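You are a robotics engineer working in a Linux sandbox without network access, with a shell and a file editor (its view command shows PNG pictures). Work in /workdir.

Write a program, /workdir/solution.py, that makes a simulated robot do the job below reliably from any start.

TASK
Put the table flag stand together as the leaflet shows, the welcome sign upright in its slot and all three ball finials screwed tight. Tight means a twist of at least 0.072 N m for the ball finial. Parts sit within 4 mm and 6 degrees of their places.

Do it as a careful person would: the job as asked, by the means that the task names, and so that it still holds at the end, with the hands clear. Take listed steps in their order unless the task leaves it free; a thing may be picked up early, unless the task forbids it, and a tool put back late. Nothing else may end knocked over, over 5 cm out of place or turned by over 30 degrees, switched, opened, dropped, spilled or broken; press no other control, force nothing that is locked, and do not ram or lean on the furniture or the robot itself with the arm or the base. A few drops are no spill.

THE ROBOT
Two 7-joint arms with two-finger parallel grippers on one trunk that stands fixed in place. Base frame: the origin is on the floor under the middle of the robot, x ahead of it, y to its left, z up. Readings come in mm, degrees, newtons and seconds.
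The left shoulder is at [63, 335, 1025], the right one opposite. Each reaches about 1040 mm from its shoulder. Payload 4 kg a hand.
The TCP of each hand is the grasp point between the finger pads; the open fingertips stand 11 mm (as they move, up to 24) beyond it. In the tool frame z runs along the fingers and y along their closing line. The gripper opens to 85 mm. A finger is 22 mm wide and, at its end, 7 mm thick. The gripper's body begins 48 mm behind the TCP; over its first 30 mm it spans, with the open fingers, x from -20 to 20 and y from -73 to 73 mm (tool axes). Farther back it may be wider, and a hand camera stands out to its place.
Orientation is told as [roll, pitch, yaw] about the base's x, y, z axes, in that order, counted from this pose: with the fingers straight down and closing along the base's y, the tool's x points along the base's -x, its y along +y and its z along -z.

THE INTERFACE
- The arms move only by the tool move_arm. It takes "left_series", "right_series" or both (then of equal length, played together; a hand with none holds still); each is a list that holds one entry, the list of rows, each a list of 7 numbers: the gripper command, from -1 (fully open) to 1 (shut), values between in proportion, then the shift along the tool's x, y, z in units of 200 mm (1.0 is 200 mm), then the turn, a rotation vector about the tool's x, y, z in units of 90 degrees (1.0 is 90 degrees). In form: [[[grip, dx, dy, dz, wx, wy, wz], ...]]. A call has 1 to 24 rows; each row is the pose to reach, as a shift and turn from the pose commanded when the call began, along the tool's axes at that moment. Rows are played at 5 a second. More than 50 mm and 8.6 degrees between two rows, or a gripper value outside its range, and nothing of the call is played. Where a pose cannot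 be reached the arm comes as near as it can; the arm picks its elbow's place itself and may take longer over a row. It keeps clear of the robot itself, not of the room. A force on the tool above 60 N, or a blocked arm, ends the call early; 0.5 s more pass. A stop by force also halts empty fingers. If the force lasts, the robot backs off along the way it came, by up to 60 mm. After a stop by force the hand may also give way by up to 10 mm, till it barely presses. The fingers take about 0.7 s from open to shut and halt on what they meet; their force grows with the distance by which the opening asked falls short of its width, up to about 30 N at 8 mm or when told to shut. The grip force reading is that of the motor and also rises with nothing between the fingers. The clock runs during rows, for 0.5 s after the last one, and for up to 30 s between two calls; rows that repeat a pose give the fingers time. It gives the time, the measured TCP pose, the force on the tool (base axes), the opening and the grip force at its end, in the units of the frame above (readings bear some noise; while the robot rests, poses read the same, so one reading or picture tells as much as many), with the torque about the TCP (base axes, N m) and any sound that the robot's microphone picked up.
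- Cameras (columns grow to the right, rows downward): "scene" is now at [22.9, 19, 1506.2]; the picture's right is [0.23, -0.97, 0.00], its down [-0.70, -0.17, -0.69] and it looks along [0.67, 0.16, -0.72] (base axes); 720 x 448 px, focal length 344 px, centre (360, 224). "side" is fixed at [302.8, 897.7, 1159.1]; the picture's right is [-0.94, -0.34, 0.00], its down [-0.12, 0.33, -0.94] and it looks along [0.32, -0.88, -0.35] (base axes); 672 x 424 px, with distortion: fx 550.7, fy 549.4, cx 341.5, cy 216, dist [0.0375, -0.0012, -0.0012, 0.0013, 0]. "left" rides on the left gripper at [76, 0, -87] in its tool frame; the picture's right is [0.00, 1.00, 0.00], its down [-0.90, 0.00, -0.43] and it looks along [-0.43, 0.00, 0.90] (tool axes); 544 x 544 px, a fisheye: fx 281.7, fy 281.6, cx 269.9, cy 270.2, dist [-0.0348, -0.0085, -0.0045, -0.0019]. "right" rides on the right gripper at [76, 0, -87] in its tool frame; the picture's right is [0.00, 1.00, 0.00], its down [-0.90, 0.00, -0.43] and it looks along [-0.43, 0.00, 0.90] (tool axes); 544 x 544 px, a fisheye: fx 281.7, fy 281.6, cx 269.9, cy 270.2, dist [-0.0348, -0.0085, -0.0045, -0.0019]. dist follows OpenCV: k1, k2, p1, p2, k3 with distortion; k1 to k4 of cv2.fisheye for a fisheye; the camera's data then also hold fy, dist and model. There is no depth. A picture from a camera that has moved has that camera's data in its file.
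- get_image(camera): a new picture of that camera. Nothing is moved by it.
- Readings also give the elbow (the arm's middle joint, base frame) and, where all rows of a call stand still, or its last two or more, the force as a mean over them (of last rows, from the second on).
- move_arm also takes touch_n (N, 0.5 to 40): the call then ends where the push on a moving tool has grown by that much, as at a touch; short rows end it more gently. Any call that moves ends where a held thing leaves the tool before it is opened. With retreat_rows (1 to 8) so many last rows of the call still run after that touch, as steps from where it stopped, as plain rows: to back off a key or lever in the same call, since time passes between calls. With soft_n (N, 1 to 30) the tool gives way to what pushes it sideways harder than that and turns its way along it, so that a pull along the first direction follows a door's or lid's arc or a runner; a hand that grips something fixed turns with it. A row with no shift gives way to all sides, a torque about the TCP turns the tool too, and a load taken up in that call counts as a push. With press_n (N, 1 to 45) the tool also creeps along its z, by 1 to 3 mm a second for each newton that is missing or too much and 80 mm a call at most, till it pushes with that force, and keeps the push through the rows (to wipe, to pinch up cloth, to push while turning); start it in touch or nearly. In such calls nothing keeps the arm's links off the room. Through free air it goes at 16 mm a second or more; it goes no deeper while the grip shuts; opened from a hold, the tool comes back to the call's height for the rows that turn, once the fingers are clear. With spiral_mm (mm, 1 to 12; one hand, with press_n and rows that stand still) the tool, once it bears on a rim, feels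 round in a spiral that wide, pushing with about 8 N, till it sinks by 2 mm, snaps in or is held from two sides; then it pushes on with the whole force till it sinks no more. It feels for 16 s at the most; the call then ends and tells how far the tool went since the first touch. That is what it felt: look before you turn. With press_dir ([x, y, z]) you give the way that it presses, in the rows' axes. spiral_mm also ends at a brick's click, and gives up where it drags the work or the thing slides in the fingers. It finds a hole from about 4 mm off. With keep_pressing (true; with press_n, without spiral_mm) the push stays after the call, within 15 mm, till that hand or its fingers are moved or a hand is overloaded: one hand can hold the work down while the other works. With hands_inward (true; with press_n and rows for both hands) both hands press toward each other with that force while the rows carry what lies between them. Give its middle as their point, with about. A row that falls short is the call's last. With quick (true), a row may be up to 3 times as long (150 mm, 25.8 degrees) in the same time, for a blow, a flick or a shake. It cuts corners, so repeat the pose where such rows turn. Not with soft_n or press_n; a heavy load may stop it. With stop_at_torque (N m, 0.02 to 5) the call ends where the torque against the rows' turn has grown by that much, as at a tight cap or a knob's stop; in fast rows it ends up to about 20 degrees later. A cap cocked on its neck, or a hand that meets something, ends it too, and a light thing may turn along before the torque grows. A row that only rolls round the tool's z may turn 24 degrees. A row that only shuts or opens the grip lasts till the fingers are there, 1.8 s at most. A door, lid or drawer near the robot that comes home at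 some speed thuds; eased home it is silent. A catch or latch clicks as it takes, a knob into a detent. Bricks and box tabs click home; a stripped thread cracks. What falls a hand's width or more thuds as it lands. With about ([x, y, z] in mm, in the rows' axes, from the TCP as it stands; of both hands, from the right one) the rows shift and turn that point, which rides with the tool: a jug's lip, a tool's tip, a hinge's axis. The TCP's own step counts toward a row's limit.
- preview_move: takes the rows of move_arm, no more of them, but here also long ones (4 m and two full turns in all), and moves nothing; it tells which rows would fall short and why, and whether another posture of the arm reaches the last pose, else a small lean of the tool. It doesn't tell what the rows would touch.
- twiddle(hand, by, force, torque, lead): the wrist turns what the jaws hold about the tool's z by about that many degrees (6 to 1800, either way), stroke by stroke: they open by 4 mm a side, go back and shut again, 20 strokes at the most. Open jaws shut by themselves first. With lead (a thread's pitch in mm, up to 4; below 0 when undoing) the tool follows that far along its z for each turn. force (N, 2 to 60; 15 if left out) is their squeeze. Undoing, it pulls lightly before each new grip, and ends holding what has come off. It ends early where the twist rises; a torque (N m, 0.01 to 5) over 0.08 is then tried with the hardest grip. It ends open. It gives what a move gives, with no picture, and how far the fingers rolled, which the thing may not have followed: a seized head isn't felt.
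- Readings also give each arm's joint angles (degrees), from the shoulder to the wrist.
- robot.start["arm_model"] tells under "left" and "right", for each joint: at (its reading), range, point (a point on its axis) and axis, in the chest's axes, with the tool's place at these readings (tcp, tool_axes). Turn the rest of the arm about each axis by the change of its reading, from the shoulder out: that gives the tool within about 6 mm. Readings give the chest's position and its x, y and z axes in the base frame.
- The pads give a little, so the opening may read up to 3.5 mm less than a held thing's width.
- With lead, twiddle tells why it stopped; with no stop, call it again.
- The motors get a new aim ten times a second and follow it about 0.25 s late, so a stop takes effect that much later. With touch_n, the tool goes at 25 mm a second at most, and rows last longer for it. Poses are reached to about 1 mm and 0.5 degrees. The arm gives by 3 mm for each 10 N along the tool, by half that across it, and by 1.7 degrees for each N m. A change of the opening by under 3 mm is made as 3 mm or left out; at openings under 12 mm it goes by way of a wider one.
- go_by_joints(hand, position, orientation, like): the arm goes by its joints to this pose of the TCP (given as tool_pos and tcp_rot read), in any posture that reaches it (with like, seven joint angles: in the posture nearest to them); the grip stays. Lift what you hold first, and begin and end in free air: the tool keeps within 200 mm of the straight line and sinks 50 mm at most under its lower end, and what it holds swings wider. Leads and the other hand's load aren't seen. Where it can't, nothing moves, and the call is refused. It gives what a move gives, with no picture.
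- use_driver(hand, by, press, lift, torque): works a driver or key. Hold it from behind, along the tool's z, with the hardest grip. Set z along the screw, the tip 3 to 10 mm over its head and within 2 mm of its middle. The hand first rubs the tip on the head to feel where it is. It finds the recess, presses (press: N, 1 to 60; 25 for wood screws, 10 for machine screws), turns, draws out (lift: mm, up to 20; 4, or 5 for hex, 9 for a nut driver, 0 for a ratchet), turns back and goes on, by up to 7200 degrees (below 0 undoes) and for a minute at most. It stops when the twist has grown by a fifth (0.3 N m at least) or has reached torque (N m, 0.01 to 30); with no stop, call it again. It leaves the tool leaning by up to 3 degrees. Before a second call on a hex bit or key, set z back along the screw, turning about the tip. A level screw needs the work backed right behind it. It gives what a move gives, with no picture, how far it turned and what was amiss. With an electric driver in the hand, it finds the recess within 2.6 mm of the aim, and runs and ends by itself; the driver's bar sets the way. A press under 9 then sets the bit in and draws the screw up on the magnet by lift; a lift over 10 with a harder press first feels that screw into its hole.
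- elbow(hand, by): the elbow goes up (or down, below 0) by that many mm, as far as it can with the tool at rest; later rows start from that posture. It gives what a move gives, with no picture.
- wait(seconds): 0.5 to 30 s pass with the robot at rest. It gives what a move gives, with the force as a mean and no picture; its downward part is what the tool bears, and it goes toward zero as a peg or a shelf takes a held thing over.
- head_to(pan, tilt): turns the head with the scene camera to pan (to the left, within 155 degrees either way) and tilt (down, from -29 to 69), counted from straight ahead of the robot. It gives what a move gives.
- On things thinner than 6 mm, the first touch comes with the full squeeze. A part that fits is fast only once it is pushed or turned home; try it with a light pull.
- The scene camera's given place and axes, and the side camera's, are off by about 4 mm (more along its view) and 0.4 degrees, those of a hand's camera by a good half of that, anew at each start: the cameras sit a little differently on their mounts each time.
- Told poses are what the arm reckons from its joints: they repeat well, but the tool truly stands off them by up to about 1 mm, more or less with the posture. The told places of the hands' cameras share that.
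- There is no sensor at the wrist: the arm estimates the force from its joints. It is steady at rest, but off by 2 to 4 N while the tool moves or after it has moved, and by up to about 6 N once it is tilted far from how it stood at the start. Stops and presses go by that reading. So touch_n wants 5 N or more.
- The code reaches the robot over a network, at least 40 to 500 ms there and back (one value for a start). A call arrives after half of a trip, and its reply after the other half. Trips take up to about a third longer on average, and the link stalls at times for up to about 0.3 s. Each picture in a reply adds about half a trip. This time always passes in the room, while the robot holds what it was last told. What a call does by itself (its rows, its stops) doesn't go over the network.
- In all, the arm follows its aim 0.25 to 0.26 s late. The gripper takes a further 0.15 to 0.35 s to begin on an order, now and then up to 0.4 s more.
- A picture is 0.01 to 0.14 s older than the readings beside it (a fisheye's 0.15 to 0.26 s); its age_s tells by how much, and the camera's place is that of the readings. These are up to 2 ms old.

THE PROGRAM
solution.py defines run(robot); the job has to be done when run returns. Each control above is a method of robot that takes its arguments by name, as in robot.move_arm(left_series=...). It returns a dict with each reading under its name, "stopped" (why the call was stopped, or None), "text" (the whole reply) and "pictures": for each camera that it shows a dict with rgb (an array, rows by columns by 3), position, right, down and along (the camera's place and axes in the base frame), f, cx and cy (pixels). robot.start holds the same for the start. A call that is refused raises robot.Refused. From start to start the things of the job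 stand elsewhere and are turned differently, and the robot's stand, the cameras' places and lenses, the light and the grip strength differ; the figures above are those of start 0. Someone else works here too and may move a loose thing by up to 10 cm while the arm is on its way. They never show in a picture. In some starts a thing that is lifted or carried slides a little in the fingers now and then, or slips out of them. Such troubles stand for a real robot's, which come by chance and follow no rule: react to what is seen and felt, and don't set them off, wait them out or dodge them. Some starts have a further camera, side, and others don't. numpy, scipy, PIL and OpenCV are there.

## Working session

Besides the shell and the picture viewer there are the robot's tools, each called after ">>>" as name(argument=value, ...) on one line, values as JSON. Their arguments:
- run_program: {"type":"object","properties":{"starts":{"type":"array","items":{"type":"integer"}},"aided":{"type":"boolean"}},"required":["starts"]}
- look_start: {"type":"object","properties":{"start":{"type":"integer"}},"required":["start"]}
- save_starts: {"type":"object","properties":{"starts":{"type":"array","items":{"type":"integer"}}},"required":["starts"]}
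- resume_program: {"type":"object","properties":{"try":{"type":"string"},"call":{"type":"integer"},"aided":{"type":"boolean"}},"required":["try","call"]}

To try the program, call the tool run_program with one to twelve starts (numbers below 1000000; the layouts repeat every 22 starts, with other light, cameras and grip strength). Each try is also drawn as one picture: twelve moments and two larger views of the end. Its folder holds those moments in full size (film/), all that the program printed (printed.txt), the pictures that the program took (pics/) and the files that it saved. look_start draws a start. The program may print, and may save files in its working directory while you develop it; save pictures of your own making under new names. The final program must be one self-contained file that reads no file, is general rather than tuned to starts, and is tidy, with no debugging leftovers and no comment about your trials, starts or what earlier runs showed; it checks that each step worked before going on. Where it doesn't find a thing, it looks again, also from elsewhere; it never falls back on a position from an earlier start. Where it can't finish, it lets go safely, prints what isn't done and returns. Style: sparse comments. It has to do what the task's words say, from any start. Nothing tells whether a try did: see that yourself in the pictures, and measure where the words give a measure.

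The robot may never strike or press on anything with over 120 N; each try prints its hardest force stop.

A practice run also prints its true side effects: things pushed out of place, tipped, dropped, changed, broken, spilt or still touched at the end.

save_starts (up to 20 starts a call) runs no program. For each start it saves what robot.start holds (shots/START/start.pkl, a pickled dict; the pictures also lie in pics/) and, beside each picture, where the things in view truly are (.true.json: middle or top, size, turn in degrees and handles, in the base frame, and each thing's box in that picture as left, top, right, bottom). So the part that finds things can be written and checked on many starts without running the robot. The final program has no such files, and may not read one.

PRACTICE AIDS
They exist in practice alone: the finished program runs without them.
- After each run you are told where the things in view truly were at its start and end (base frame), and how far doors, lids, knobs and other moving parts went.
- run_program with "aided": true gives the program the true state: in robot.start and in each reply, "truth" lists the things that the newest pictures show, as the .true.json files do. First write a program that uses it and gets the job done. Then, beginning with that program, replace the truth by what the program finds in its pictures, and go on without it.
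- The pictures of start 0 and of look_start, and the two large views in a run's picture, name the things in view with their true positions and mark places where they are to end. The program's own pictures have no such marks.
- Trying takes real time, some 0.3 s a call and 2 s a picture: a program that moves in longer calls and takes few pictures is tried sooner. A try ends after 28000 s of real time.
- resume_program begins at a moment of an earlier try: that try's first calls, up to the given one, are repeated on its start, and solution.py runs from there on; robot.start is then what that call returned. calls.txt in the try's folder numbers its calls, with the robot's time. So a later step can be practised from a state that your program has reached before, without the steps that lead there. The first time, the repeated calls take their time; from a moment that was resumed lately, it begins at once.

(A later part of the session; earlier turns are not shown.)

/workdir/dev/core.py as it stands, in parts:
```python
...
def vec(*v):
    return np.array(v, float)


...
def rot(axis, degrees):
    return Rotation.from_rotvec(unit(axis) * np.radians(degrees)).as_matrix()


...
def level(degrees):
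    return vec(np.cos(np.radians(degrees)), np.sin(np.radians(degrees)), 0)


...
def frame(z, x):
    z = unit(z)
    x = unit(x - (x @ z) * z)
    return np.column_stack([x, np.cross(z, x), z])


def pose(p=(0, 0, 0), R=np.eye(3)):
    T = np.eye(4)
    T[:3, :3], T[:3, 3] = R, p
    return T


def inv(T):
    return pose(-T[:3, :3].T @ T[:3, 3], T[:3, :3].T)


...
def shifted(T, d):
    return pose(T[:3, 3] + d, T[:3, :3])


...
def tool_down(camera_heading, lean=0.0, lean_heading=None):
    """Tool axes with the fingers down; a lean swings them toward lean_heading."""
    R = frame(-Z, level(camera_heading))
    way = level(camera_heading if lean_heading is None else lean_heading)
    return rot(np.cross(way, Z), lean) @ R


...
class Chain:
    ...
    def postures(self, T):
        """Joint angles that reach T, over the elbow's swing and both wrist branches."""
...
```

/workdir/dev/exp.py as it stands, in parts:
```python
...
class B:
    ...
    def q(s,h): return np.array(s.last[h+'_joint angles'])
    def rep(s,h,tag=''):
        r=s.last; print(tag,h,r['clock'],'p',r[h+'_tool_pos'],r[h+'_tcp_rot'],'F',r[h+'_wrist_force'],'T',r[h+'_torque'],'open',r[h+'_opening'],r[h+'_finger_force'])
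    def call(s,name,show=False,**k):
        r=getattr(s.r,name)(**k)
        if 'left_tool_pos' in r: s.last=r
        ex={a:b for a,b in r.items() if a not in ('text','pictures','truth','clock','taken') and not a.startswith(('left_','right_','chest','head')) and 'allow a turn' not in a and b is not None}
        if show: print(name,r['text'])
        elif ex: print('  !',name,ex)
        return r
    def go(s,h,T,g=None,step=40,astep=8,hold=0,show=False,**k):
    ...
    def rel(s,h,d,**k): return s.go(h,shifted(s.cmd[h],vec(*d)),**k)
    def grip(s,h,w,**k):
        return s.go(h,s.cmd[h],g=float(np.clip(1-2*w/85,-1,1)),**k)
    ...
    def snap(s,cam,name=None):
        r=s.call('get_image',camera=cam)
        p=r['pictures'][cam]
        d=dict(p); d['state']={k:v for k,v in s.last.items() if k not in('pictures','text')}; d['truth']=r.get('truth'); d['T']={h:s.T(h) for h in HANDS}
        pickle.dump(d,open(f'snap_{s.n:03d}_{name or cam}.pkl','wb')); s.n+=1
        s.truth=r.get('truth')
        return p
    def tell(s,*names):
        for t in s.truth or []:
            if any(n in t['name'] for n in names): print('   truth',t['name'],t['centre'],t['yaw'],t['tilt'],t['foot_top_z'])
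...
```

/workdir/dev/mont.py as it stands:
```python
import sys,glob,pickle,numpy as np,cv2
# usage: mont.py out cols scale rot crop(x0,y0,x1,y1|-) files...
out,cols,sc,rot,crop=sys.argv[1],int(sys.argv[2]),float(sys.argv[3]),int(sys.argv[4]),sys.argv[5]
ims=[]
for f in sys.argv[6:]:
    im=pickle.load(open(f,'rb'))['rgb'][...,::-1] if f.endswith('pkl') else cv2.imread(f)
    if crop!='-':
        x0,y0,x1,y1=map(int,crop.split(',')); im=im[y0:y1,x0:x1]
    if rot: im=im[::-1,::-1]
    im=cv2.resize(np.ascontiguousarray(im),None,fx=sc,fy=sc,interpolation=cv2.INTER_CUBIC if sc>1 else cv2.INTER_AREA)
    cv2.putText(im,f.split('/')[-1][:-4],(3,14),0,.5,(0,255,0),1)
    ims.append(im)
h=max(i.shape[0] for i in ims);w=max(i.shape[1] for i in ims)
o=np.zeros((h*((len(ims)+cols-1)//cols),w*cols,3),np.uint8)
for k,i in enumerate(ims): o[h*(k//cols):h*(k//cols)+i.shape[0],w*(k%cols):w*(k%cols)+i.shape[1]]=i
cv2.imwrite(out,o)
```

>>> resume_program(try="007_start7", call=61, aided=true)

```text
start 7: the program crashed; ended at 111 s after 1 calls; force stops 0; side effects: flags finial2 is still touched; picture: runs/008_start7/film.png
truly, at the start (base frame, mm): flag stand base middle [712.0, 164.0, 755.0], turned -95.0 degrees; short mast middle [672.0, 410.0, 816.0], turned 0.0 degrees; pink flag middle [803.0, 28.0, 767.0], turned -73.0 degrees; tall mast middle [812.0, 411.0, 833.0], turned 0.0 degrees; red flag middle [642.0, -217.0, 767.0], turned -60.0 degrees; short mast middle [742.0, 411.0, 816.0], turned 0.0 degrees; white flag middle [561.0, 7.0, 767.0], turned -6.0 degrees; welcome sign middle [592.0, 196.0, 766.0], turned -87.0 degrees; ball finial middle [625.0, 312.0, 749.0], turned 105.0 degrees; ball finial middle [536.0, 170.0, 749.0],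 turned -175.0 degrees; ball finial middle [551.0, 306.0, 749.0], turned -10.0 degrees; sign holder middle [592.0, 196.0, 748.0], turned -87.0 degrees; mast holder middle [742.0, 411.0, 754.0], turned -90.0 degrees; flag holder middle [735.0, -127.0, 761.0], turned -92.0 degrees
truly, at the end (base frame, mm): flag stand base middle [709.0, 165.0, 755.0], turned -95.0 degrees; short mast middle [732.0, 253.0, 818.0], turned 1.0 degrees; pink flag middle [803.0, 28.0, 767.0], turned -73.0 degrees; tall mast middle [812.0, 411.0, 833.0], turned 0.0 degrees; red flag middle [642.0, -217.0, 767.0], turned -60.0 degrees; short mast middle [742.0, 411.0, 816.0], turned 0.0 degrees; white flag middle [729.0, 218.0, 851.0], turned -95.0 degrees; welcome sign middle [685.0, 167.0, 766.0], turned -96.0 degrees; ball finial middle [625.0, 312.0, 749.0], turned 105.0 degrees; ball finial middle [536.0, 170.0, 749.0], turned -175.0 degrees; ball finial middle [611.0, 306.0, 949.0], turned 8.0 degrees; sign holder middle [591.0, 196.0, 748.0], turned -87.0 degrees; mast holder middle [742.0, 411.0, 754.0], turned -90.0 degrees; leaflet middle [961.0, 229.0, 873.0], turned -91.0 degrees; flag holder middle [735.0, -127.0, 761.0], turned -92.0 degrees
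Traceback (most recent call last):
  File "solution.py", line 239, in run
    b.jump(L,shifted(P,vec(0,0,110)))
    ~~~~~~^^^^^^^^^^^^^^^^^^^^^^^^^^^
  File "solution.py", line 212, in jump
    r=s.call('go_by_joints',hand=h,position=T[:3,3].tolist(),orientation=Rotation.from_matrix(T[:3,:3]@DOWN).as_euler('xyz',degrees=True).tolist(),like=q.tolist())
  File "solution.py", line 186, in call
    r=getattr(s.r,name)(**k)
Refused: it found no way there; nothing moved
```

```bash
cd /workdir; R=$(ls -d runs/* | tail -1); echo $R; tail -3 $R/calls.txt; python3 dev/mont.py /tmp/a.png 3 4 1 195,220,345,400 $R/snap*
```

```text
runs/008_start7
59 108.7 s get_image
60 110.8 s move_arm
61 110.9 s get_image[ WARN:0@0.009] global loadsave.cpp:275 findDecoder imread_('runs/008_start7/snap*'): can't open/read file: check file path/integrity
Traceback (most recent call last):
  File "/workdir/dev/mont.py", line 8, in <module>
    x0,y0,x1,y1=map(int,crop.split(',')); im=im[y0:y1,x0:x1]
                                             ~~^^^^^^^^^^^^^
TypeError: 'NoneType' object is not subscriptable
```

View /tmp/a.png

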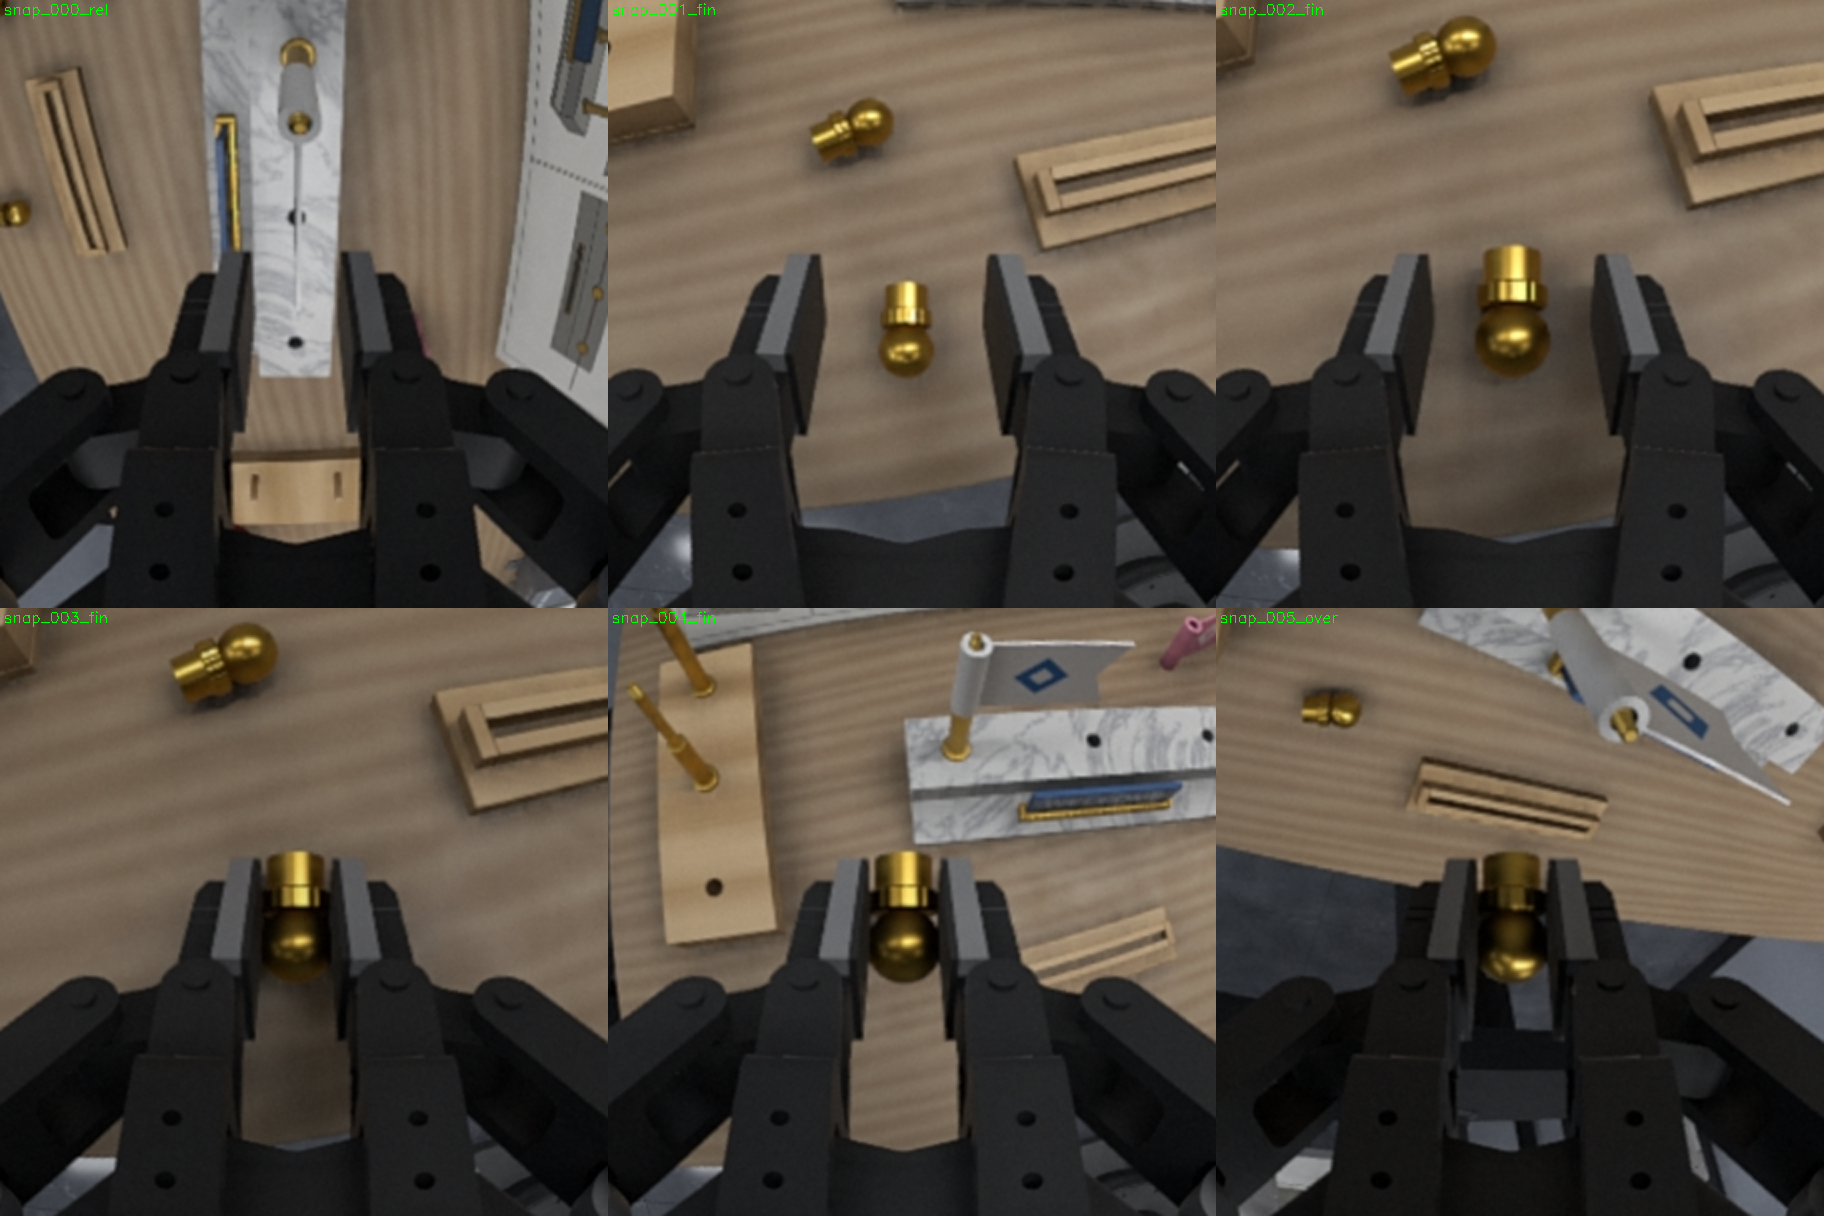

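```bash
cd /workdir; cat dev/core.py dev/exp.py > solution.py; cat >> solution.py <<'E'
def run(robot):
    b=B(robot); L,R='left','right'
    b.g[L]=1
    m=vec(732,253.3,0)
    d=level(-10); c=vec(551,306,749)
    F=pose(c+15*d,frame(-d,Z))   # origin at mouth, z to ball
    T=pose(c-1*d-9.5*d+vec(0,0,18),tool_down(-10,45))
    G=inv(T)@F
    P=pose((m[0],m[1],891),rot(Z,170))@inv(G)
    print(b.q(L)); print(b.ch[L].postures(shifted(P,vec(0,0,110)))[::3])
    b.go(L,pose((600,280,1000),tool_down(-10))); print(b.q(L))
    b.go(L,pose((600,280,1000),tool_down(80))); print(b.q(L))
    b.go(L,pose((600,280,1000),tool_down(150))); print(b.q(L))
    b.go(L,shifted(P,vec(0,0,110))); print(b.q(L))
    b.go(L,P); b.snap(L,'over'); b.tell('finial','mast','white'); b.rep(L); print(b.q(L))
    b.go(L,shifted(P,vec(0,0,-14)),touch_n=5); b.rep(L,'touch'); b.snap(L,'touch'); b.tell('finial','mast','white')
E
```

```text
(no output)
```

>>> resume_program(try="007_start7", call=61, aided=true)

```text
start 7: the program ran to its end; ended at 124 s after 8 calls; force stops 0; side effects: flags finial2 is still touched; picture: runs/009_start7/film.png
truly, at the start (base frame, mm): flag stand base middle [712.0, 164.0, 755.0], turned -95.0 degrees; short mast middle [672.0, 410.0, 816.0], turned 0.0 degrees; pink flag middle [803.0, 28.0, 767.0], turned -73.0 degrees; tall mast middle [812.0, 411.0, 833.0], turned 0.0 degrees; red flag middle [642.0, -217.0, 767.0], turned -60.0 degrees; short mast middle [742.0, 411.0, 816.0], turned 0.0 degrees; white flag middle [561.0, 7.0, 767.0], turned -6.0 degrees; welcome sign middle [592.0, 196.0, 766.0], turned -87.0 degrees; ball finial middle [625.0, 312.0, 749.0], turned 105.0 degrees; ball finial middle [536.0, 170.0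, 749.0], turned -175.0 degrees; ball finial middle [551.0, 306.0, 749.0], turned -10.0 degrees; sign holder middle [592.0, 196.0, 748.0], turned -87.0 degrees; mast holder middle [742.0, 411.0, 754.0], turned -90.0 degrees; flag holder middle [735.0, -127.0, 761.0], turned -92.0 degrees
truly, at the end (base frame, mm): flag stand base middle [709.0, 165.0, 755.0], turned -95.0 degrees; short mast middle [732.0, 253.0, 818.0], turned 1.0 degrees; pink flag middle [803.0, 28.0, 767.0], turned -73.0 degrees; tall mast middle [812.0, 411.0, 833.0], turned 0.0 degrees; red flag middle [642.0, -217.0, 767.0], turned -60.0 degrees; short mast middle [742.0, 411.0, 816.0], turned 0.0 degrees; white flag middle [730.0, 218.0, 851.0], turned -95.0 degrees; welcome sign middle [685.0, 167.0, 766.0], turned -96.0 degrees; ball finial middle [625.0, 312.0, 749.0], turned 105.0 degrees; ball finial middle [536.0, 170.0, 749.0], turned -175.0 degrees; ball finial middle [733.0, 254.0, 899.0], turned 171.0 degrees; sign holder middle [591.0, 196.0, 748.0], turned -87.0 degrees; mast holder middle [742.0, 411.0, 754.0], turned -90.0 degrees; leaflet middle [961.0, 229.0, 873.0], turned -91.0 degrees; flag holder middle [735.0, -127.0, 761.0], turned -92.0 degrees
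92  -21.3    96.7    22.98   14.78  164.92]
 [  32.05   27.35   40.2    98.39  -62.71   25.5  -122.03]
 [  49.97   43.     78.19   98.95  -86.38   50.22 -111.68]
 [  50.86   62.34  102.29   98.98 -100.99   76.13 -114.38]
 [ -33.39   76.54 -112.93   95.94  -69.59  -84.41  -53.19]
 [ -38.42   58.61  -91.44   95.79  -84.47  -59.9   -58.08]
 [ -34.52   40.23  -65.49   95.9  -103.14  -35.11  -54.98]
 [ -10.2    25.9   -21.2    96.69 -156.99  -14.8   -15.19]
 [  32.12   27.39   40.31   98.25  117.43  -25.62   57.77]
 [  49.94   43.01   78.21   98.81   93.72  -50.27   68.17]
 [  50.83   62.31  102.31   98.84   79.06  -76.13   65.5 ]]
[-10.8  37.3 -30.8  67.3  18.   79.9  -8.1]
[  0.1  34.3  -9.4  67.9   5.3  78.  -89.3]
[   9.7   33.9    8.3   68.3   -4.7   78.2 -152.1]
[   6.2   24.1    2.4   97.6  -20.9   14.1 -156.6]
   truth short mast [732.0, 253.0, 818.0] 1.0 0 [749.0, 886.0]
   truth tall mast [812.0, 411.0, 833.0] 0.0 0 [747.0, 919.0]
   truth short mast [742.0, 411.0, 816.0] 0.0 0 [747.0, 884.0]
   truth white flag [729.0, 218.0, 851.0] -95.0 1 [823.0, 879.0]
   truth ball finial [625.0, 312.0, 749.0] 105.0 88 [739.0, 758.0]
   truth ball finial [536.0, 170.0, 749.0] -175.0 88 [739.0, 758.0]
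   truth ball finial [733.0, 254.0, 906.0] 171.0 2 [890.0, 921.0]
   truth mast holder [742.0, 411.0, 754.0] -90.0 0 [740.0, 768.0]
 left 122.0 p [714.9, 257.1, 916.4] [-0.4, -45.2, -9.4] F [0.2, -0.2, -0.6] T [0.02, 0.03, 0.08] open 17.7 37.5
[  -3.7   34.9  -11.9  105.1  -23.9   -5.  -149.1]
  ! move_arm {'stopped': "stopped in row 1 (left hand): the force on the tool changed by as much as was asked; the commanded pose now lies on the row's line, as far along as the tool got", 'stopped in row 1 (left hand)': "the force on the tool changed by as much as was asked; the commanded pose now lies on the row's line, as far along as the tool got"}
touch left 123.6 p [715.3, 256.7, 909.0] [-0.4, -45.2, -9.4] F [0.0, 0.3, 0.2] T [-0.01, -0.18, -0.1] open 17.7 37.9
   truth short mast [732.0, 253.0, 818.0] 1.0 1 [749.0, 887.0]
   truth tall mast [812.0, 411.0, 833.0] 0.0 0 [747.0, 919.0]
   truth short mast [742.0, 411.0, 816.0] 0.0 0 [747.0, 884.0]
   truth white flag [730.0, 218.0, 851.0] -95.0 1 [823.0, 879.0]
   truth ball finial [625.0, 312.0, 749.0] 105.0 88 [739.0, 758.0]
   truth ball finial [536.0, 170.0, 749.0] -175.0 88 [739.0, 758.0]
   truth ball finial [733.0, 254.0, 899.0] 171.0 1 [884.0, 914.0]
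   truth mast holder [742.0, 411.0, 754.0] -90.0 0 [740.0, 768.0]
```

```bash
cd /workdir; R=$(ls -d runs/* | tail -1); echo $R; tail -3 $R/calls.txt; python3 dev/mont.py /tmp/a.png 3 4 1 195,220,345,400 $R/snap*
```

```text
runs/009_start7
67 122.1 s get_image
68 123.6 s move_arm
69 123.7 s get_image
```

View /tmp/a.png

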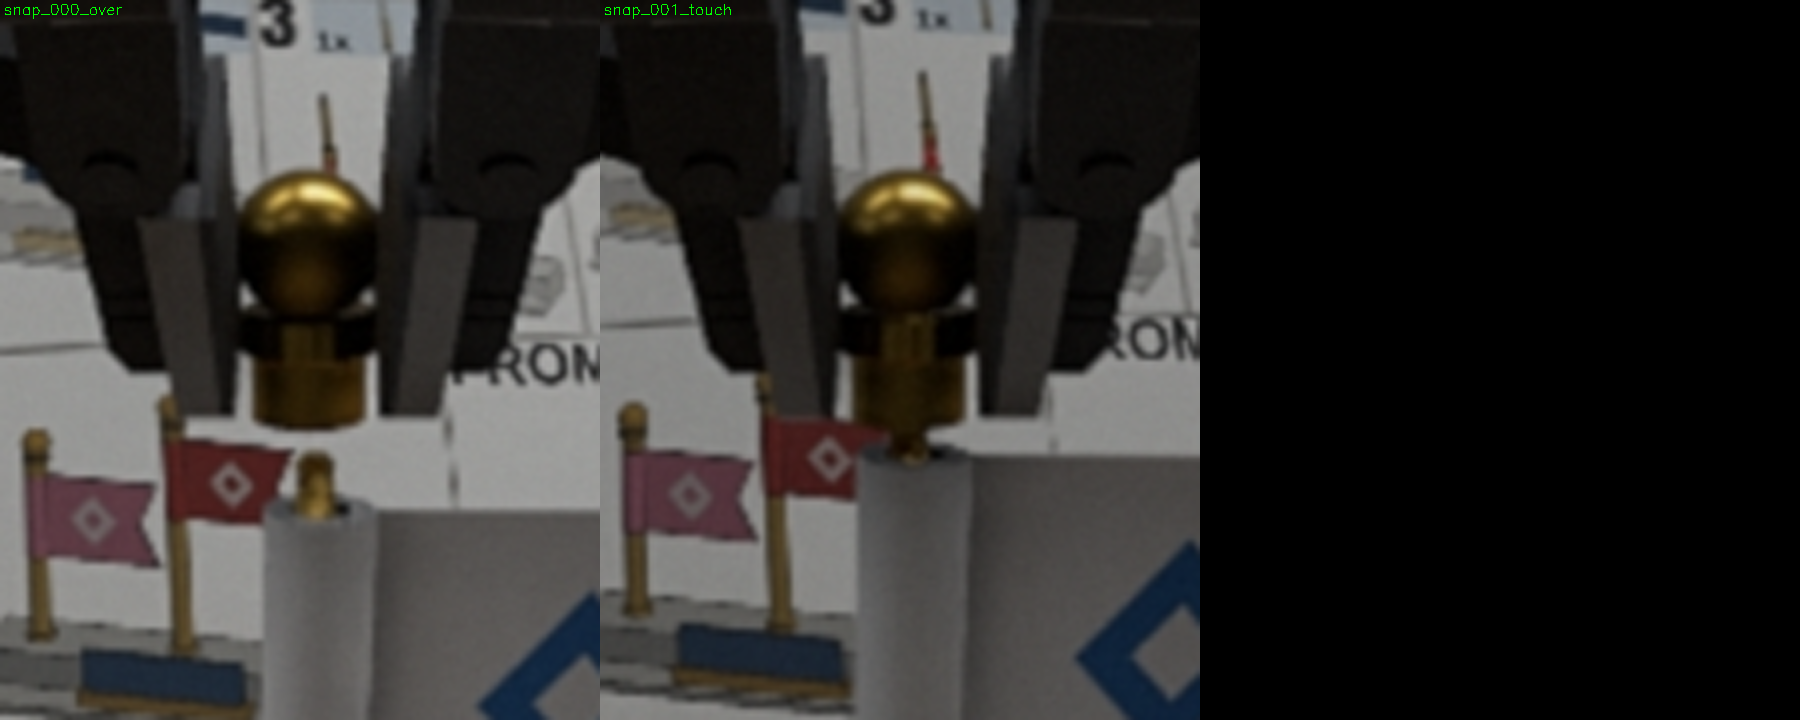

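```bash
cd /workdir; cat dev/core.py dev/exp.py > solution.py; cat >> solution.py <<'E'
def run(robot):
    b=B(robot); L,R='left','right'
    b.g[L]=1
    m=vec(732,253.5,0)
    b.grip(L,35); b.snap(L,'rel'); b.tell('finial','mast','white')
    b.rel(L,(-10,0,30)); b.snap(L,'rel'); b.tell('finial','mast','white')
    b.go(L,pose((m[0],m[1],960),tool_down(120)))
    b.go(L,pose((m[0],m[1],950),tool_down(60)))
    b.go(L,pose((m[0],m[1],916),tool_down(60))); b.snap(L,'above'); b.rep(L); print(b.q(L))
    for i in range(3):
        r=b.call('twiddle',hand=L,by=360,lead=0.8,force=15); b.rep(L); b.snap(L,'tw'); b.tell('finial','mast','white','base')
E
```

```text
(no output)
```

>>> resume_program(try="009_start7", call=69, aided=true)

```text
start 7: the program ran to its end; ended at 219 s after 14 calls; force stops 0; side effects: none; picture: runs/010_start7/film.png
truly, at the start (base frame, mm): flag stand base middle [712.0, 164.0, 755.0], turned -95.0 degrees; short mast middle [672.0, 410.0, 816.0], turned 0.0 degrees; pink flag middle [803.0, 28.0, 767.0], turned -73.0 degrees; tall mast middle [812.0, 411.0, 833.0], turned 0.0 degrees; red flag middle [642.0, -217.0, 767.0], turned -60.0 degrees; short mast middle [742.0, 411.0, 816.0], turned 0.0 degrees; white flag middle [561.0, 7.0, 767.0], turned -6.0 degrees; welcome sign middle [592.0, 196.0, 766.0], turned -87.0 degrees; ball finial middle [625.0, 312.0, 749.0], turned 105.0 degrees; ball finial middle [536.0, 170.0, 749.0], turned -175.0 degrees; ball finial middle [551.0, 306.0, 749.0], turned -10.0 degrees; sign holder middle [592.0, 196.0, 748.0], turned -87.0 degrees; mast holder middle [742.0, 411.0, 754.0], turned -90.0 degrees; flag holder middle [735.0, -127.0, 761.0], turned -92.0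 degrees
truly, at the end (base frame, mm): flag stand base middle [709.0, 165.0, 755.0], turned -95.0 degrees; short mast middle [732.0, 253.0, 818.0], turned 117.0 degrees; pink flag middle [803.0, 28.0, 767.0], turned -73.0 degrees; tall mast middle [812.0, 411.0, 833.0], turned 0.0 degrees; red flag middle [642.0, -217.0, 767.0], turned -60.0 degrees; short mast middle [742.0, 411.0, 816.0], turned 0.0 degrees; white flag middle [765.0, 267.0, 851.0], turned 23.0 degrees; welcome sign middle [685.0, 167.0, 766.0], turned -96.0 degrees; ball finial middle [625.0, 312.0, 749.0], turned 105.0 degrees; ball finial middle [536.0, 170.0, 749.0], turned -175.0 degrees; ball finial middle [732.0, 253.0, 898.0], turned 171.0 degrees; mast holder middle [742.0, 411.0, 754.0], turned -90.0 degrees; sign holder middle [591.0, 196.0, 748.0], turned -87.0 degrees; leaflet middle [961.0, 229.0, 873.0], turned -91.0 degrees; flag holder middle [735.0, -127.0, 761.0], turned -92.0 degrees
0 0 [884.0, 914.0]
   truth mast holder [742.0, 411.0, 754.0] -90.0 0 [740.0, 768.0]
 left 131.9 p [730.8, 253.7, 915.7] [-0.4, 0.2, -120.0] F [0.6, -0.4, 0.0] T [-0.15, 0.07, 0.04] open 34.8 0.0
[  5.5  59.7  -4.1  32.8   3.9  87.9 -67.7]
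  ! twiddle {'fingers rolled': 360.0, 'strokes': 3}
 left 154.8 p [730.3, 253.2, 915.1] [0.1, -0.4, 59.9] F [0.3, 0.5, 0.1] T [-0.12, -0.07, 0.08] open 26.0 0.1
   truth flag stand base [709.0, 165.0, 755.0] -95.0 0 [740.0, 770.0]
   truth short mast [732.0, 253.0, 818.0] 26.0 0 [749.0, 886.0]
   truth tall mast [812.0, 411.0, 833.0] 0.0 0 [747.0, 919.0]
   truth short mast [742.0, 411.0, 816.0] 0.0 0 [747.0, 884.0]
   truth white flag [744.0, 219.0, 851.0] -69.0 2 [822.0, 879.0]
   truth ball finial [625.0, 312.0, 749.0] 105.0 88 [739.0, 758.0]
   truth ball finial [536.0, 170.0, 749.0] -175.0 88 [739.0, 758.0]
   truth ball finial [732.0, 253.0, 899.0] 172.0 0 [884.0, 914.0]
   truth mast holder [742.0, 411.0, 754.0] -90.0 0 [740.0, 768.0]
  ! twiddle {'fingers rolled': 360.0, 'strokes': 3}
 left 186.9 p [729.9, 253.5, 915.3] [-0.7, -0.9, 59.8] F [0.4, 0.1, -0.7] T [-0.22, -0.03, -0.08] open 26.0 0.1
   truth flag stand base [709.0, 165.0, 755.0] -95.0 0 [740.0, 770.0]
   truth short mast [732.0, 253.0, 818.0] 68.0 0 [749.0, 886.0]
   truth tall mast [812.0, 411.0, 833.0] 0.0 0 [747.0, 919.0]
   truth short mast [742.0, 411.0, 816.0] 0.0 0 [747.0, 884.0]
   truth white flag [763.0, 237.0, 851.0] -27.0 2 [822.0, 879.0]
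   truth ball finial [625.0, 312.0, 749.0] 105.0 88 [739.0, 758.0]
   truth ball finial [536.0, 170.0, 749.0] -175.0 88 [739.0, 758.0]
   truth ball finial [732.0, 253.0, 899.0] 172.0 0 [884.0, 914.0]
   truth mast holder [742.0, 411.0, 754.0] -90.0 0 [740.0, 768.0]
  ! twiddle {'fingers rolled': 360.0, 'strokes': 3}
 left 218.9 p [729.8, 254.2, 915.8] [-1.2, -1.2, 59.5] F [1.6, -0.1, 0.7] T [-0.03, 0.18, 0.06] open 26.0 0.0
   truth flag stand base [709.0, 165.0, 755.0] -95.0 0 [740.0, 770.0]
   truth short mast [732.0, 253.0, 818.0] 117.0 0 [749.0, 886.0]
   truth tall mast [812.0, 411.0, 833.0] 0.0 0 [747.0, 919.0]
   truth short mast [742.0, 411.0, 816.0] 0.0 0 [747.0, 884.0]
   truth white flag [765.0, 267.0, 851.0] 23.0 2 [822.0, 879.0]
   truth ball finial [625.0, 312.0, 749.0] 105.0 88 [739.0, 758.0]
   truth ball finial [536.0, 170.0, 749.0] -175.0 88 [739.0, 758.0]
   truth ball finial [732.0, 253.0, 898.0] 171.0 0 [884.0, 913.0]
   truth mast holder [742.0, 411.0, 754.0] -90.0 0 [740.0, 768.0]
```

```bash
cd /workdir; R=$(ls -d runs/* | tail -1); echo $R; tail -12 $R/calls.txt; grep -v -e 411.0 -e 312.0 -e 170.0 $R/printed.txt | cut -c1-300; python3 dev/mont.py /tmp/a.png 3 3 1 170,200,370,420 $R/snap*
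```

```text
runs/010_start7
72 126.0 s move_arm
73 126.1 s get_image
74 128.7 s move_arm
75 130.9 s move_arm
76 131.9 s move_arm
77 132.0 s get_image
78 154.8 s twiddle
79 154.9 s get_image
80 186.9 s twiddle
81 187.0 s get_image
82 218.9 s twiddle
83 219.0 s get_image
   truth short mast [732.0, 253.0, 818.0] 1.0 0 [749.0, 886.0]
   truth white flag [729.0, 217.0, 851.0] -95.0 2 [822.0, 879.0]
   truth ball finial [732.0, 253.0, 899.0] 171.0 0 [884.0, 914.0]
   truth short mast [732.0, 253.0, 818.0] 1.0 0 [749.0, 886.0]
   truth white flag [729.0, 217.0, 851.0] -95.0 2 [822.0, 879.0]
   truth ball finial [732.0, 253.0, 899.0] 171.0 0 [884.0, 914.0]
 left 131.9 p [730.8, 253.7, 915.7] [-0.4, 0.2, -120.0] F [0.6, -0.4, 0.0] T [-0.15, 0.07, 0.04] open 34.8 0.0
[  5.5  59.7  -4.1  32.8   3.9  87.9 -67.7]
  ! twiddle {'fingers rolled': 360.0, 'strokes': 3}
 left 154.8 p [730.3, 253.2, 915.1] [0.1, -0.4, 59.9] F [0.3, 0.5, 0.1] T [-0.12, -0.07, 0.08] open 26.0 0.1
   truth flag stand base [709.0, 165.0, 755.0] -95.0 0 [740.0, 770.0]
   truth short mast [732.0, 253.0, 818.0] 26.0 0 [749.0, 886.0]
   truth white flag [744.0, 219.0, 851.0] -69.0 2 [822.0, 879.0]
   truth ball finial [732.0, 253.0, 899.0] 172.0 0 [884.0, 914.0]
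  ! twiddle {'fingers rolled': 360.0, 'strokes': 3}
 left 186.9 p [729.9, 253.5, 915.3] [-0.7, -0.9, 59.8] F [0.4, 0.1, -0.7] T [-0.22, -0.03, -0.08] open 26.0 0.1
   truth flag stand base [709.0, 165.0, 755.0] -95.0 0 [740.0, 770.0]
   truth short mast [732.0, 253.0, 818.0] 68.0 0 [749.0, 886.0]
   truth white flag [763.0, 237.0, 851.0] -27.0 2 [822.0, 879.0]
   truth ball finial [732.0, 253.0, 899.0] 172.0 0 [884.0, 914.0]
  ! twiddle {'fingers rolled': 360.0, 'strokes': 3}
 left 218.9 p [729.8, 254.2, 915.8] [-1.2, -1.2, 59.5] F [1.6, -0.1, 0.7] T [-0.03, 0.18, 0.06] open 26.0 0.0
   truth flag stand base [709.0, 165.0, 755.0] -95.0 0 [740.0, 770.0]
   truth short mast [732.0, 253.0, 818.0] 117.0 0 [749.0, 886.0]
   truth white flag [765.0, 267.0, 851.0] 23.0 2 [822.0, 879.0]
   truth ball finial [732.0, 253.0, 898.0] 171.0 0 [884.0, 913.0]
```

View /tmp/a.png

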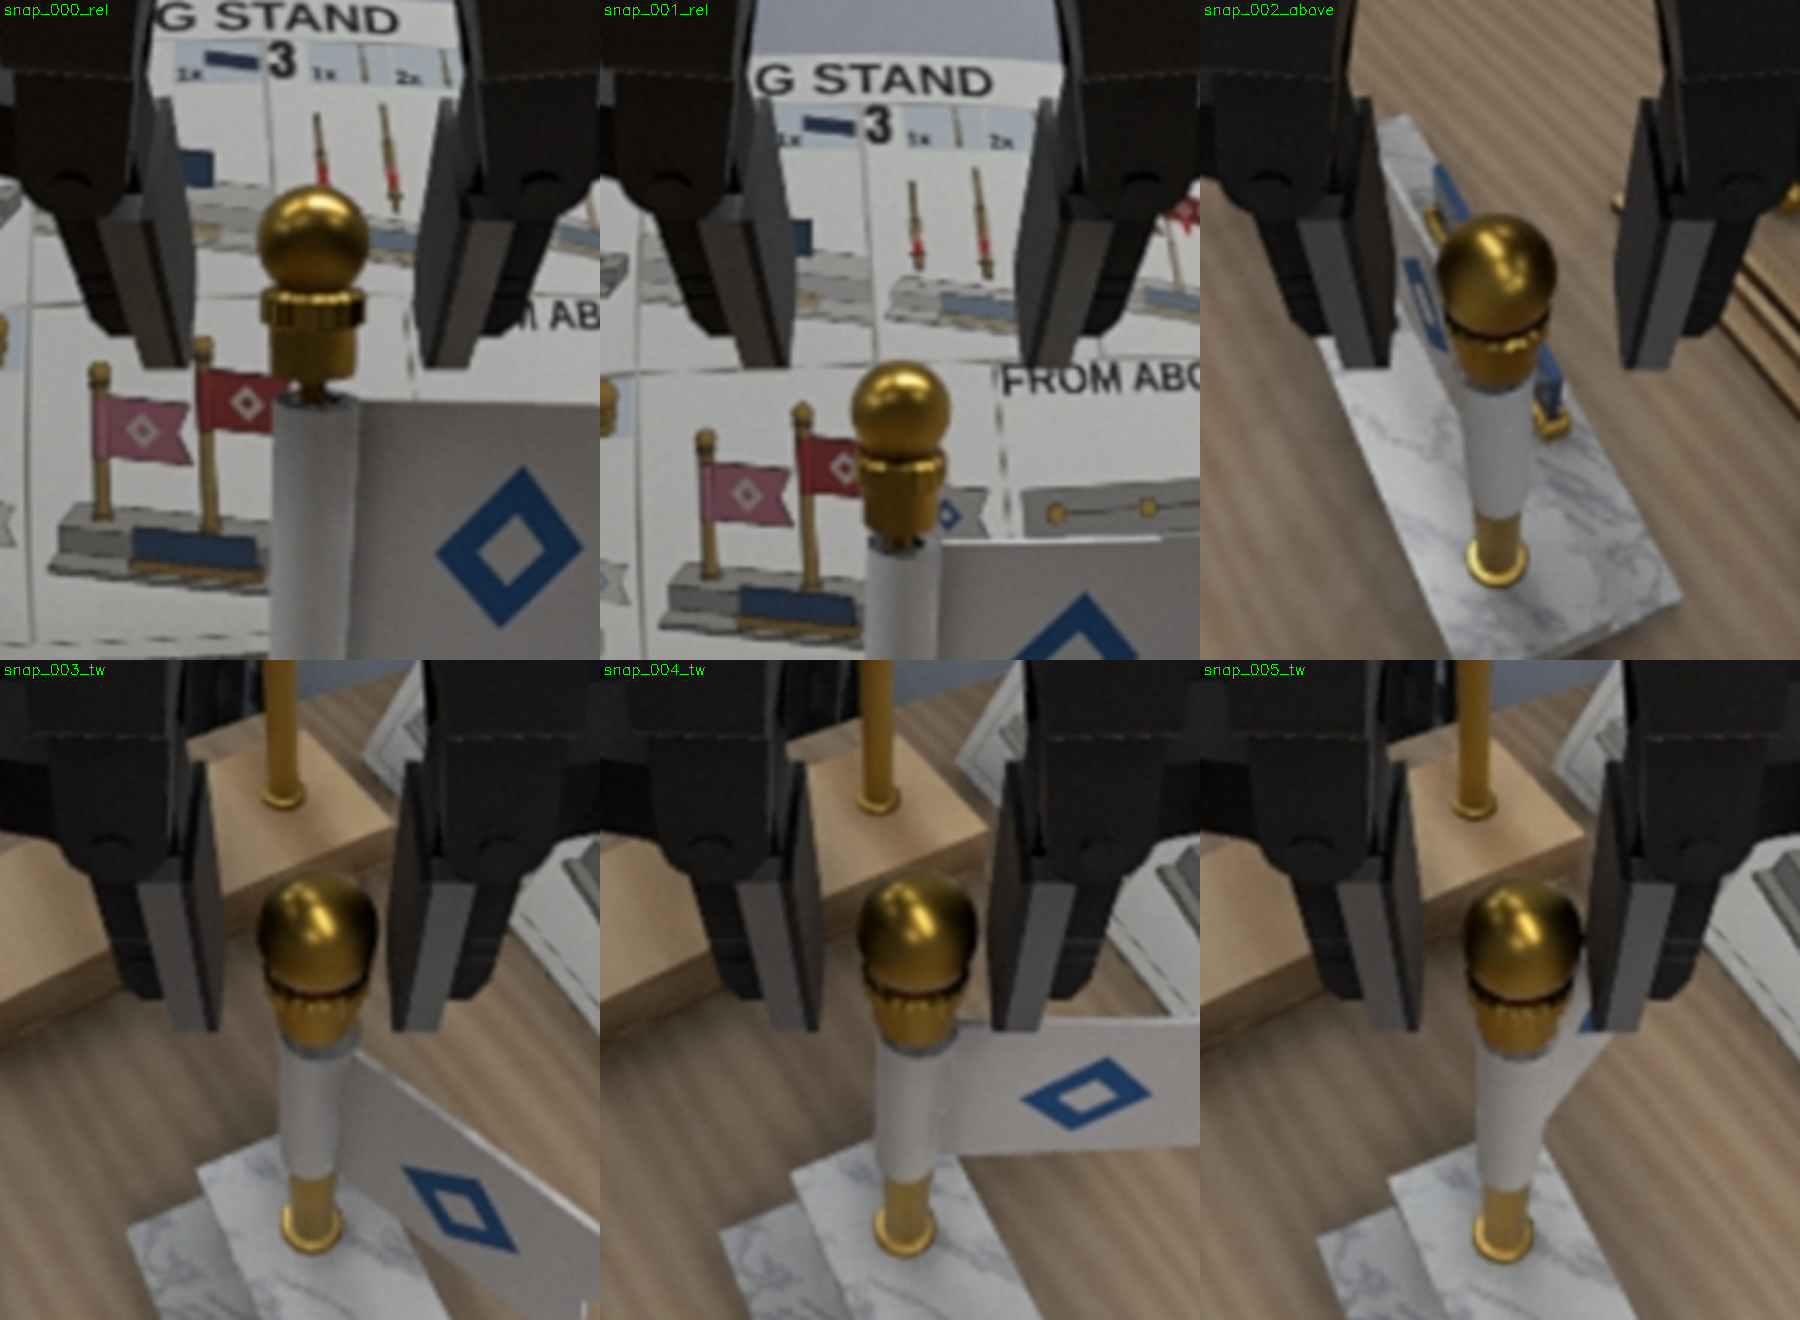

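```bash
cd /workdir; cat dev/core.py dev/exp.py > solution.py; cat >> solution.py <<'E'
def run(robot):
    b=B(robot); L,R='left','right'
    b.g[L]=0.1
    m=vec(732,253.5,0)
    H=tool_down(5,72); P=pose(vec(m[0],m[1],803)-13*H[:,2],H)
    b.go(R,pose((455,-150,1050),tool_down(-90)))
    b.go(R,pose((455,-150,1050),tool_down(0)))
    b.go(R,pose((620,0,950),tool_down(15,60)),g=0.2); print(b.q(R))
    b.go(R,shifted(P,-80*H[:,2])); b.rep(R); print(b.q(R))
    b.go(R,P); b.rep(R); b.snap(R,'hold')
    b.grip(R,0); b.rep(R); b.snap(R,'hold'); b.snap('side'); b.snap('scene'); b.tell('finial','mast','white','base')
    for i in range(6):
        r=b.call('twiddle',hand=L,by=360,lead=1.0,force=15); b.rep(L); b.rep(R); b.snap(R,'tw'); b.tell('finial','mast','white')
        if r['stopped'] or r['fingers rolled']<350: print(r['text']); break
E
```

```text
(no output)
```

>>> resume_program(try="010_start7", call=77, aided=true)

```text
start 7: the program ran to its end; ended at 322 s after 22 calls; force stops 0; side effects: flags finial2 is still touched; picture: runs/011_start7/film.png
truly, at the start (base frame, mm): flag stand base middle [712.0, 164.0, 755.0], turned -95.0 degrees; short mast middle [672.0, 410.0, 816.0], turned 0.0 degrees; pink flag middle [803.0, 28.0, 767.0], turned -73.0 degrees; tall mast middle [812.0, 411.0, 833.0], turned 0.0 degrees; red flag middle [642.0, -217.0, 767.0], turned -60.0 degrees; short mast middle [742.0, 411.0, 816.0], turned 0.0 degrees; white flag middle [561.0, 7.0, 767.0], turned -6.0 degrees; welcome sign middle [592.0, 196.0, 766.0], turned -87.0 degrees; ball finial middle [625.0, 312.0, 749.0], turned 105.0 degrees; ball finial middle [536.0, 170.0, 749.0], turned -175.0 degrees; ball finial middle [551.0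, 306.0, 749.0], turned -10.0 degrees; sign holder middle [592.0, 196.0, 748.0], turned -87.0 degrees; mast holder middle [742.0, 411.0, 754.0], turned -90.0 degrees; flag holder middle [735.0, -127.0, 761.0], turned -92.0 degrees
truly, at the end (base frame, mm): flag stand base middle [709.0, 165.0, 755.0], turned -95.0 degrees; short mast middle [731.0, 252.0, 818.0], turned 3.0 degrees; pink flag middle [803.0, 28.0, 767.0], turned -73.0 degrees; tall mast middle [812.0, 411.0, 833.0], turned 0.0 degrees; red flag middle [642.0, -217.0, 767.0], turned -60.0 degrees; short mast middle [742.0, 411.0, 816.0], turned 0.0 degrees; white flag middle [732.0, 216.0, 851.0], turned -87.0 degrees; welcome sign middle [685.0, 167.0, 766.0], turned -96.0 degrees; ball finial middle [625.0, 312.0, 749.0], turned 105.0 degrees; ball finial middle [536.0, 170.0, 749.0], turned -175.0 degrees; ball finial middle [730.0, 251.0, 898.0], turned 174.0 degrees; sign holder middle [591.0, 196.0, 748.0], turned -87.0 degrees; mast holder middle [742.0, 411.0, 754.0], turned -90.0 degrees; leaflet middle [961.0, 229.0, 873.0], turned -91.0 degrees; flag holder middle [735.0, -127.0, 761.0], turned -92.0 degrees
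[732.0, 253.0, 898.0] 172.0 0 [883.0, 913.0]
   truth mast holder [742.0, 411.0, 754.0] -90.0 0 [740.0, 768.0]
  ! twiddle {'fingers rolled': 360.0, 'strokes': 3}
 left 258.6 p [729.3, 254.2, 915.7] [-1.8, -1.3, 59.8] F [0.9, 0.7, -1.7] T [-0.16, 0.02, 0.08] open 26.0 0.1
 right 258.6 p [453.6, -152.8, 1045.3] [-2.1, 0.6, 80.3] F [-0.9, -0.7, 0.4] T [-0.06, -0.54, 0.09] open 0.0 28.4
   truth short mast [732.0, 253.0, 818.0] 170.0 0 [749.0, 886.0]
   truth tall mast [812.0, 411.0, 833.0] 0.0 0 [747.0, 919.0]
   truth short mast [742.0, 411.0, 816.0] 0.0 0 [747.0, 884.0]
   truth white flag [740.0, 287.0, 851.0] 77.0 1 [822.0, 879.0]
   truth ball finial [625.0, 312.0, 749.0] 105.0 88 [739.0, 758.0]
   truth ball finial [536.0, 170.0, 749.0] -175.0 88 [739.0, 758.0]
   truth ball finial [732.0, 253.0, 898.0] 171.0 0 [883.0, 913.0]
   truth mast holder [742.0, 411.0, 754.0] -90.0 0 [740.0, 768.0]
  ! twiddle {'fingers rolled': 360.0, 'strokes': 3}
 left 290.3 p [727.8, 254.5, 915.5] [-2.1, -1.6, 59.6] F [-0.5, 0.3, -0.4] T [-0.19, -0.07, -0.02] open 26.0 0.1
 right 290.3 p [453.6, -152.8, 1045.3] [-2.1, 0.6, 80.3] F [0.3, 0.2, 1.0] T [-0.18, -0.34, 0.14] open 0.0 28.3
   truth short mast [732.0, 253.0, 818.0] -148.0 0 [749.0, 886.0]
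   truth tall mast [812.0, 411.0, 833.0] 0.0 0 [747.0, 919.0]
   truth short mast [742.0, 411.0, 816.0] 0.0 0 [747.0, 884.0]
   truth white flag [713.0, 284.0, 851.0] 121.0 1 [822.0, 879.0]
   truth ball finial [625.0, 312.0, 749.0] 105.0 88 [739.0, 758.0]
   truth ball finial [536.0, 170.0, 749.0] -175.0 88 [739.0, 758.0]
   truth ball finial [732.0, 253.0, 898.0] 171.0 0 [883.0, 913.0]
   truth mast holder [742.0, 411.0, 754.0] -90.0 0 [740.0, 768.0]
  ! twiddle {'fingers rolled': 360.0, 'strokes': 3}
 left 321.9 p [726.0, 254.6, 916.8] [-2.9, -2.1, 59.8] F [1.4, 0.2, 1.1] T [-0.08, 0.0, 0.07] open 26.0 0.1
 right 321.9 p [453.6, -152.8, 1045.3] [-2.1, 0.6, 80.3] F [0.1, 0.9, 0.3] T [-0.27, -0.36, 0.12] open 0.0 27.9
   truth short mast [731.0, 252.0, 818.0] 3.0 1 [749.0, 887.0]
   truth tall mast [812.0, 411.0, 833.0] 0.0 0 [747.0, 919.0]
   truth short mast [742.0, 411.0, 816.0] 0.0 0 [747.0, 884.0]
   truth white flag [732.0, 216.0, 850.0] -87.0 2 [821.0, 880.0]
   truth ball finial [625.0, 312.0, 749.0] 105.0 88 [739.0, 758.0]
   truth ball finial [536.0, 170.0, 749.0] -175.0 88 [739.0, 758.0]
   truth ball finial [730.0, 251.0, 898.0] 174.0 1 [883.0, 913.0]
   truth mast holder [742.0, 411.0, 754.0] -90.0 0 [740.0, 768.0]
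```

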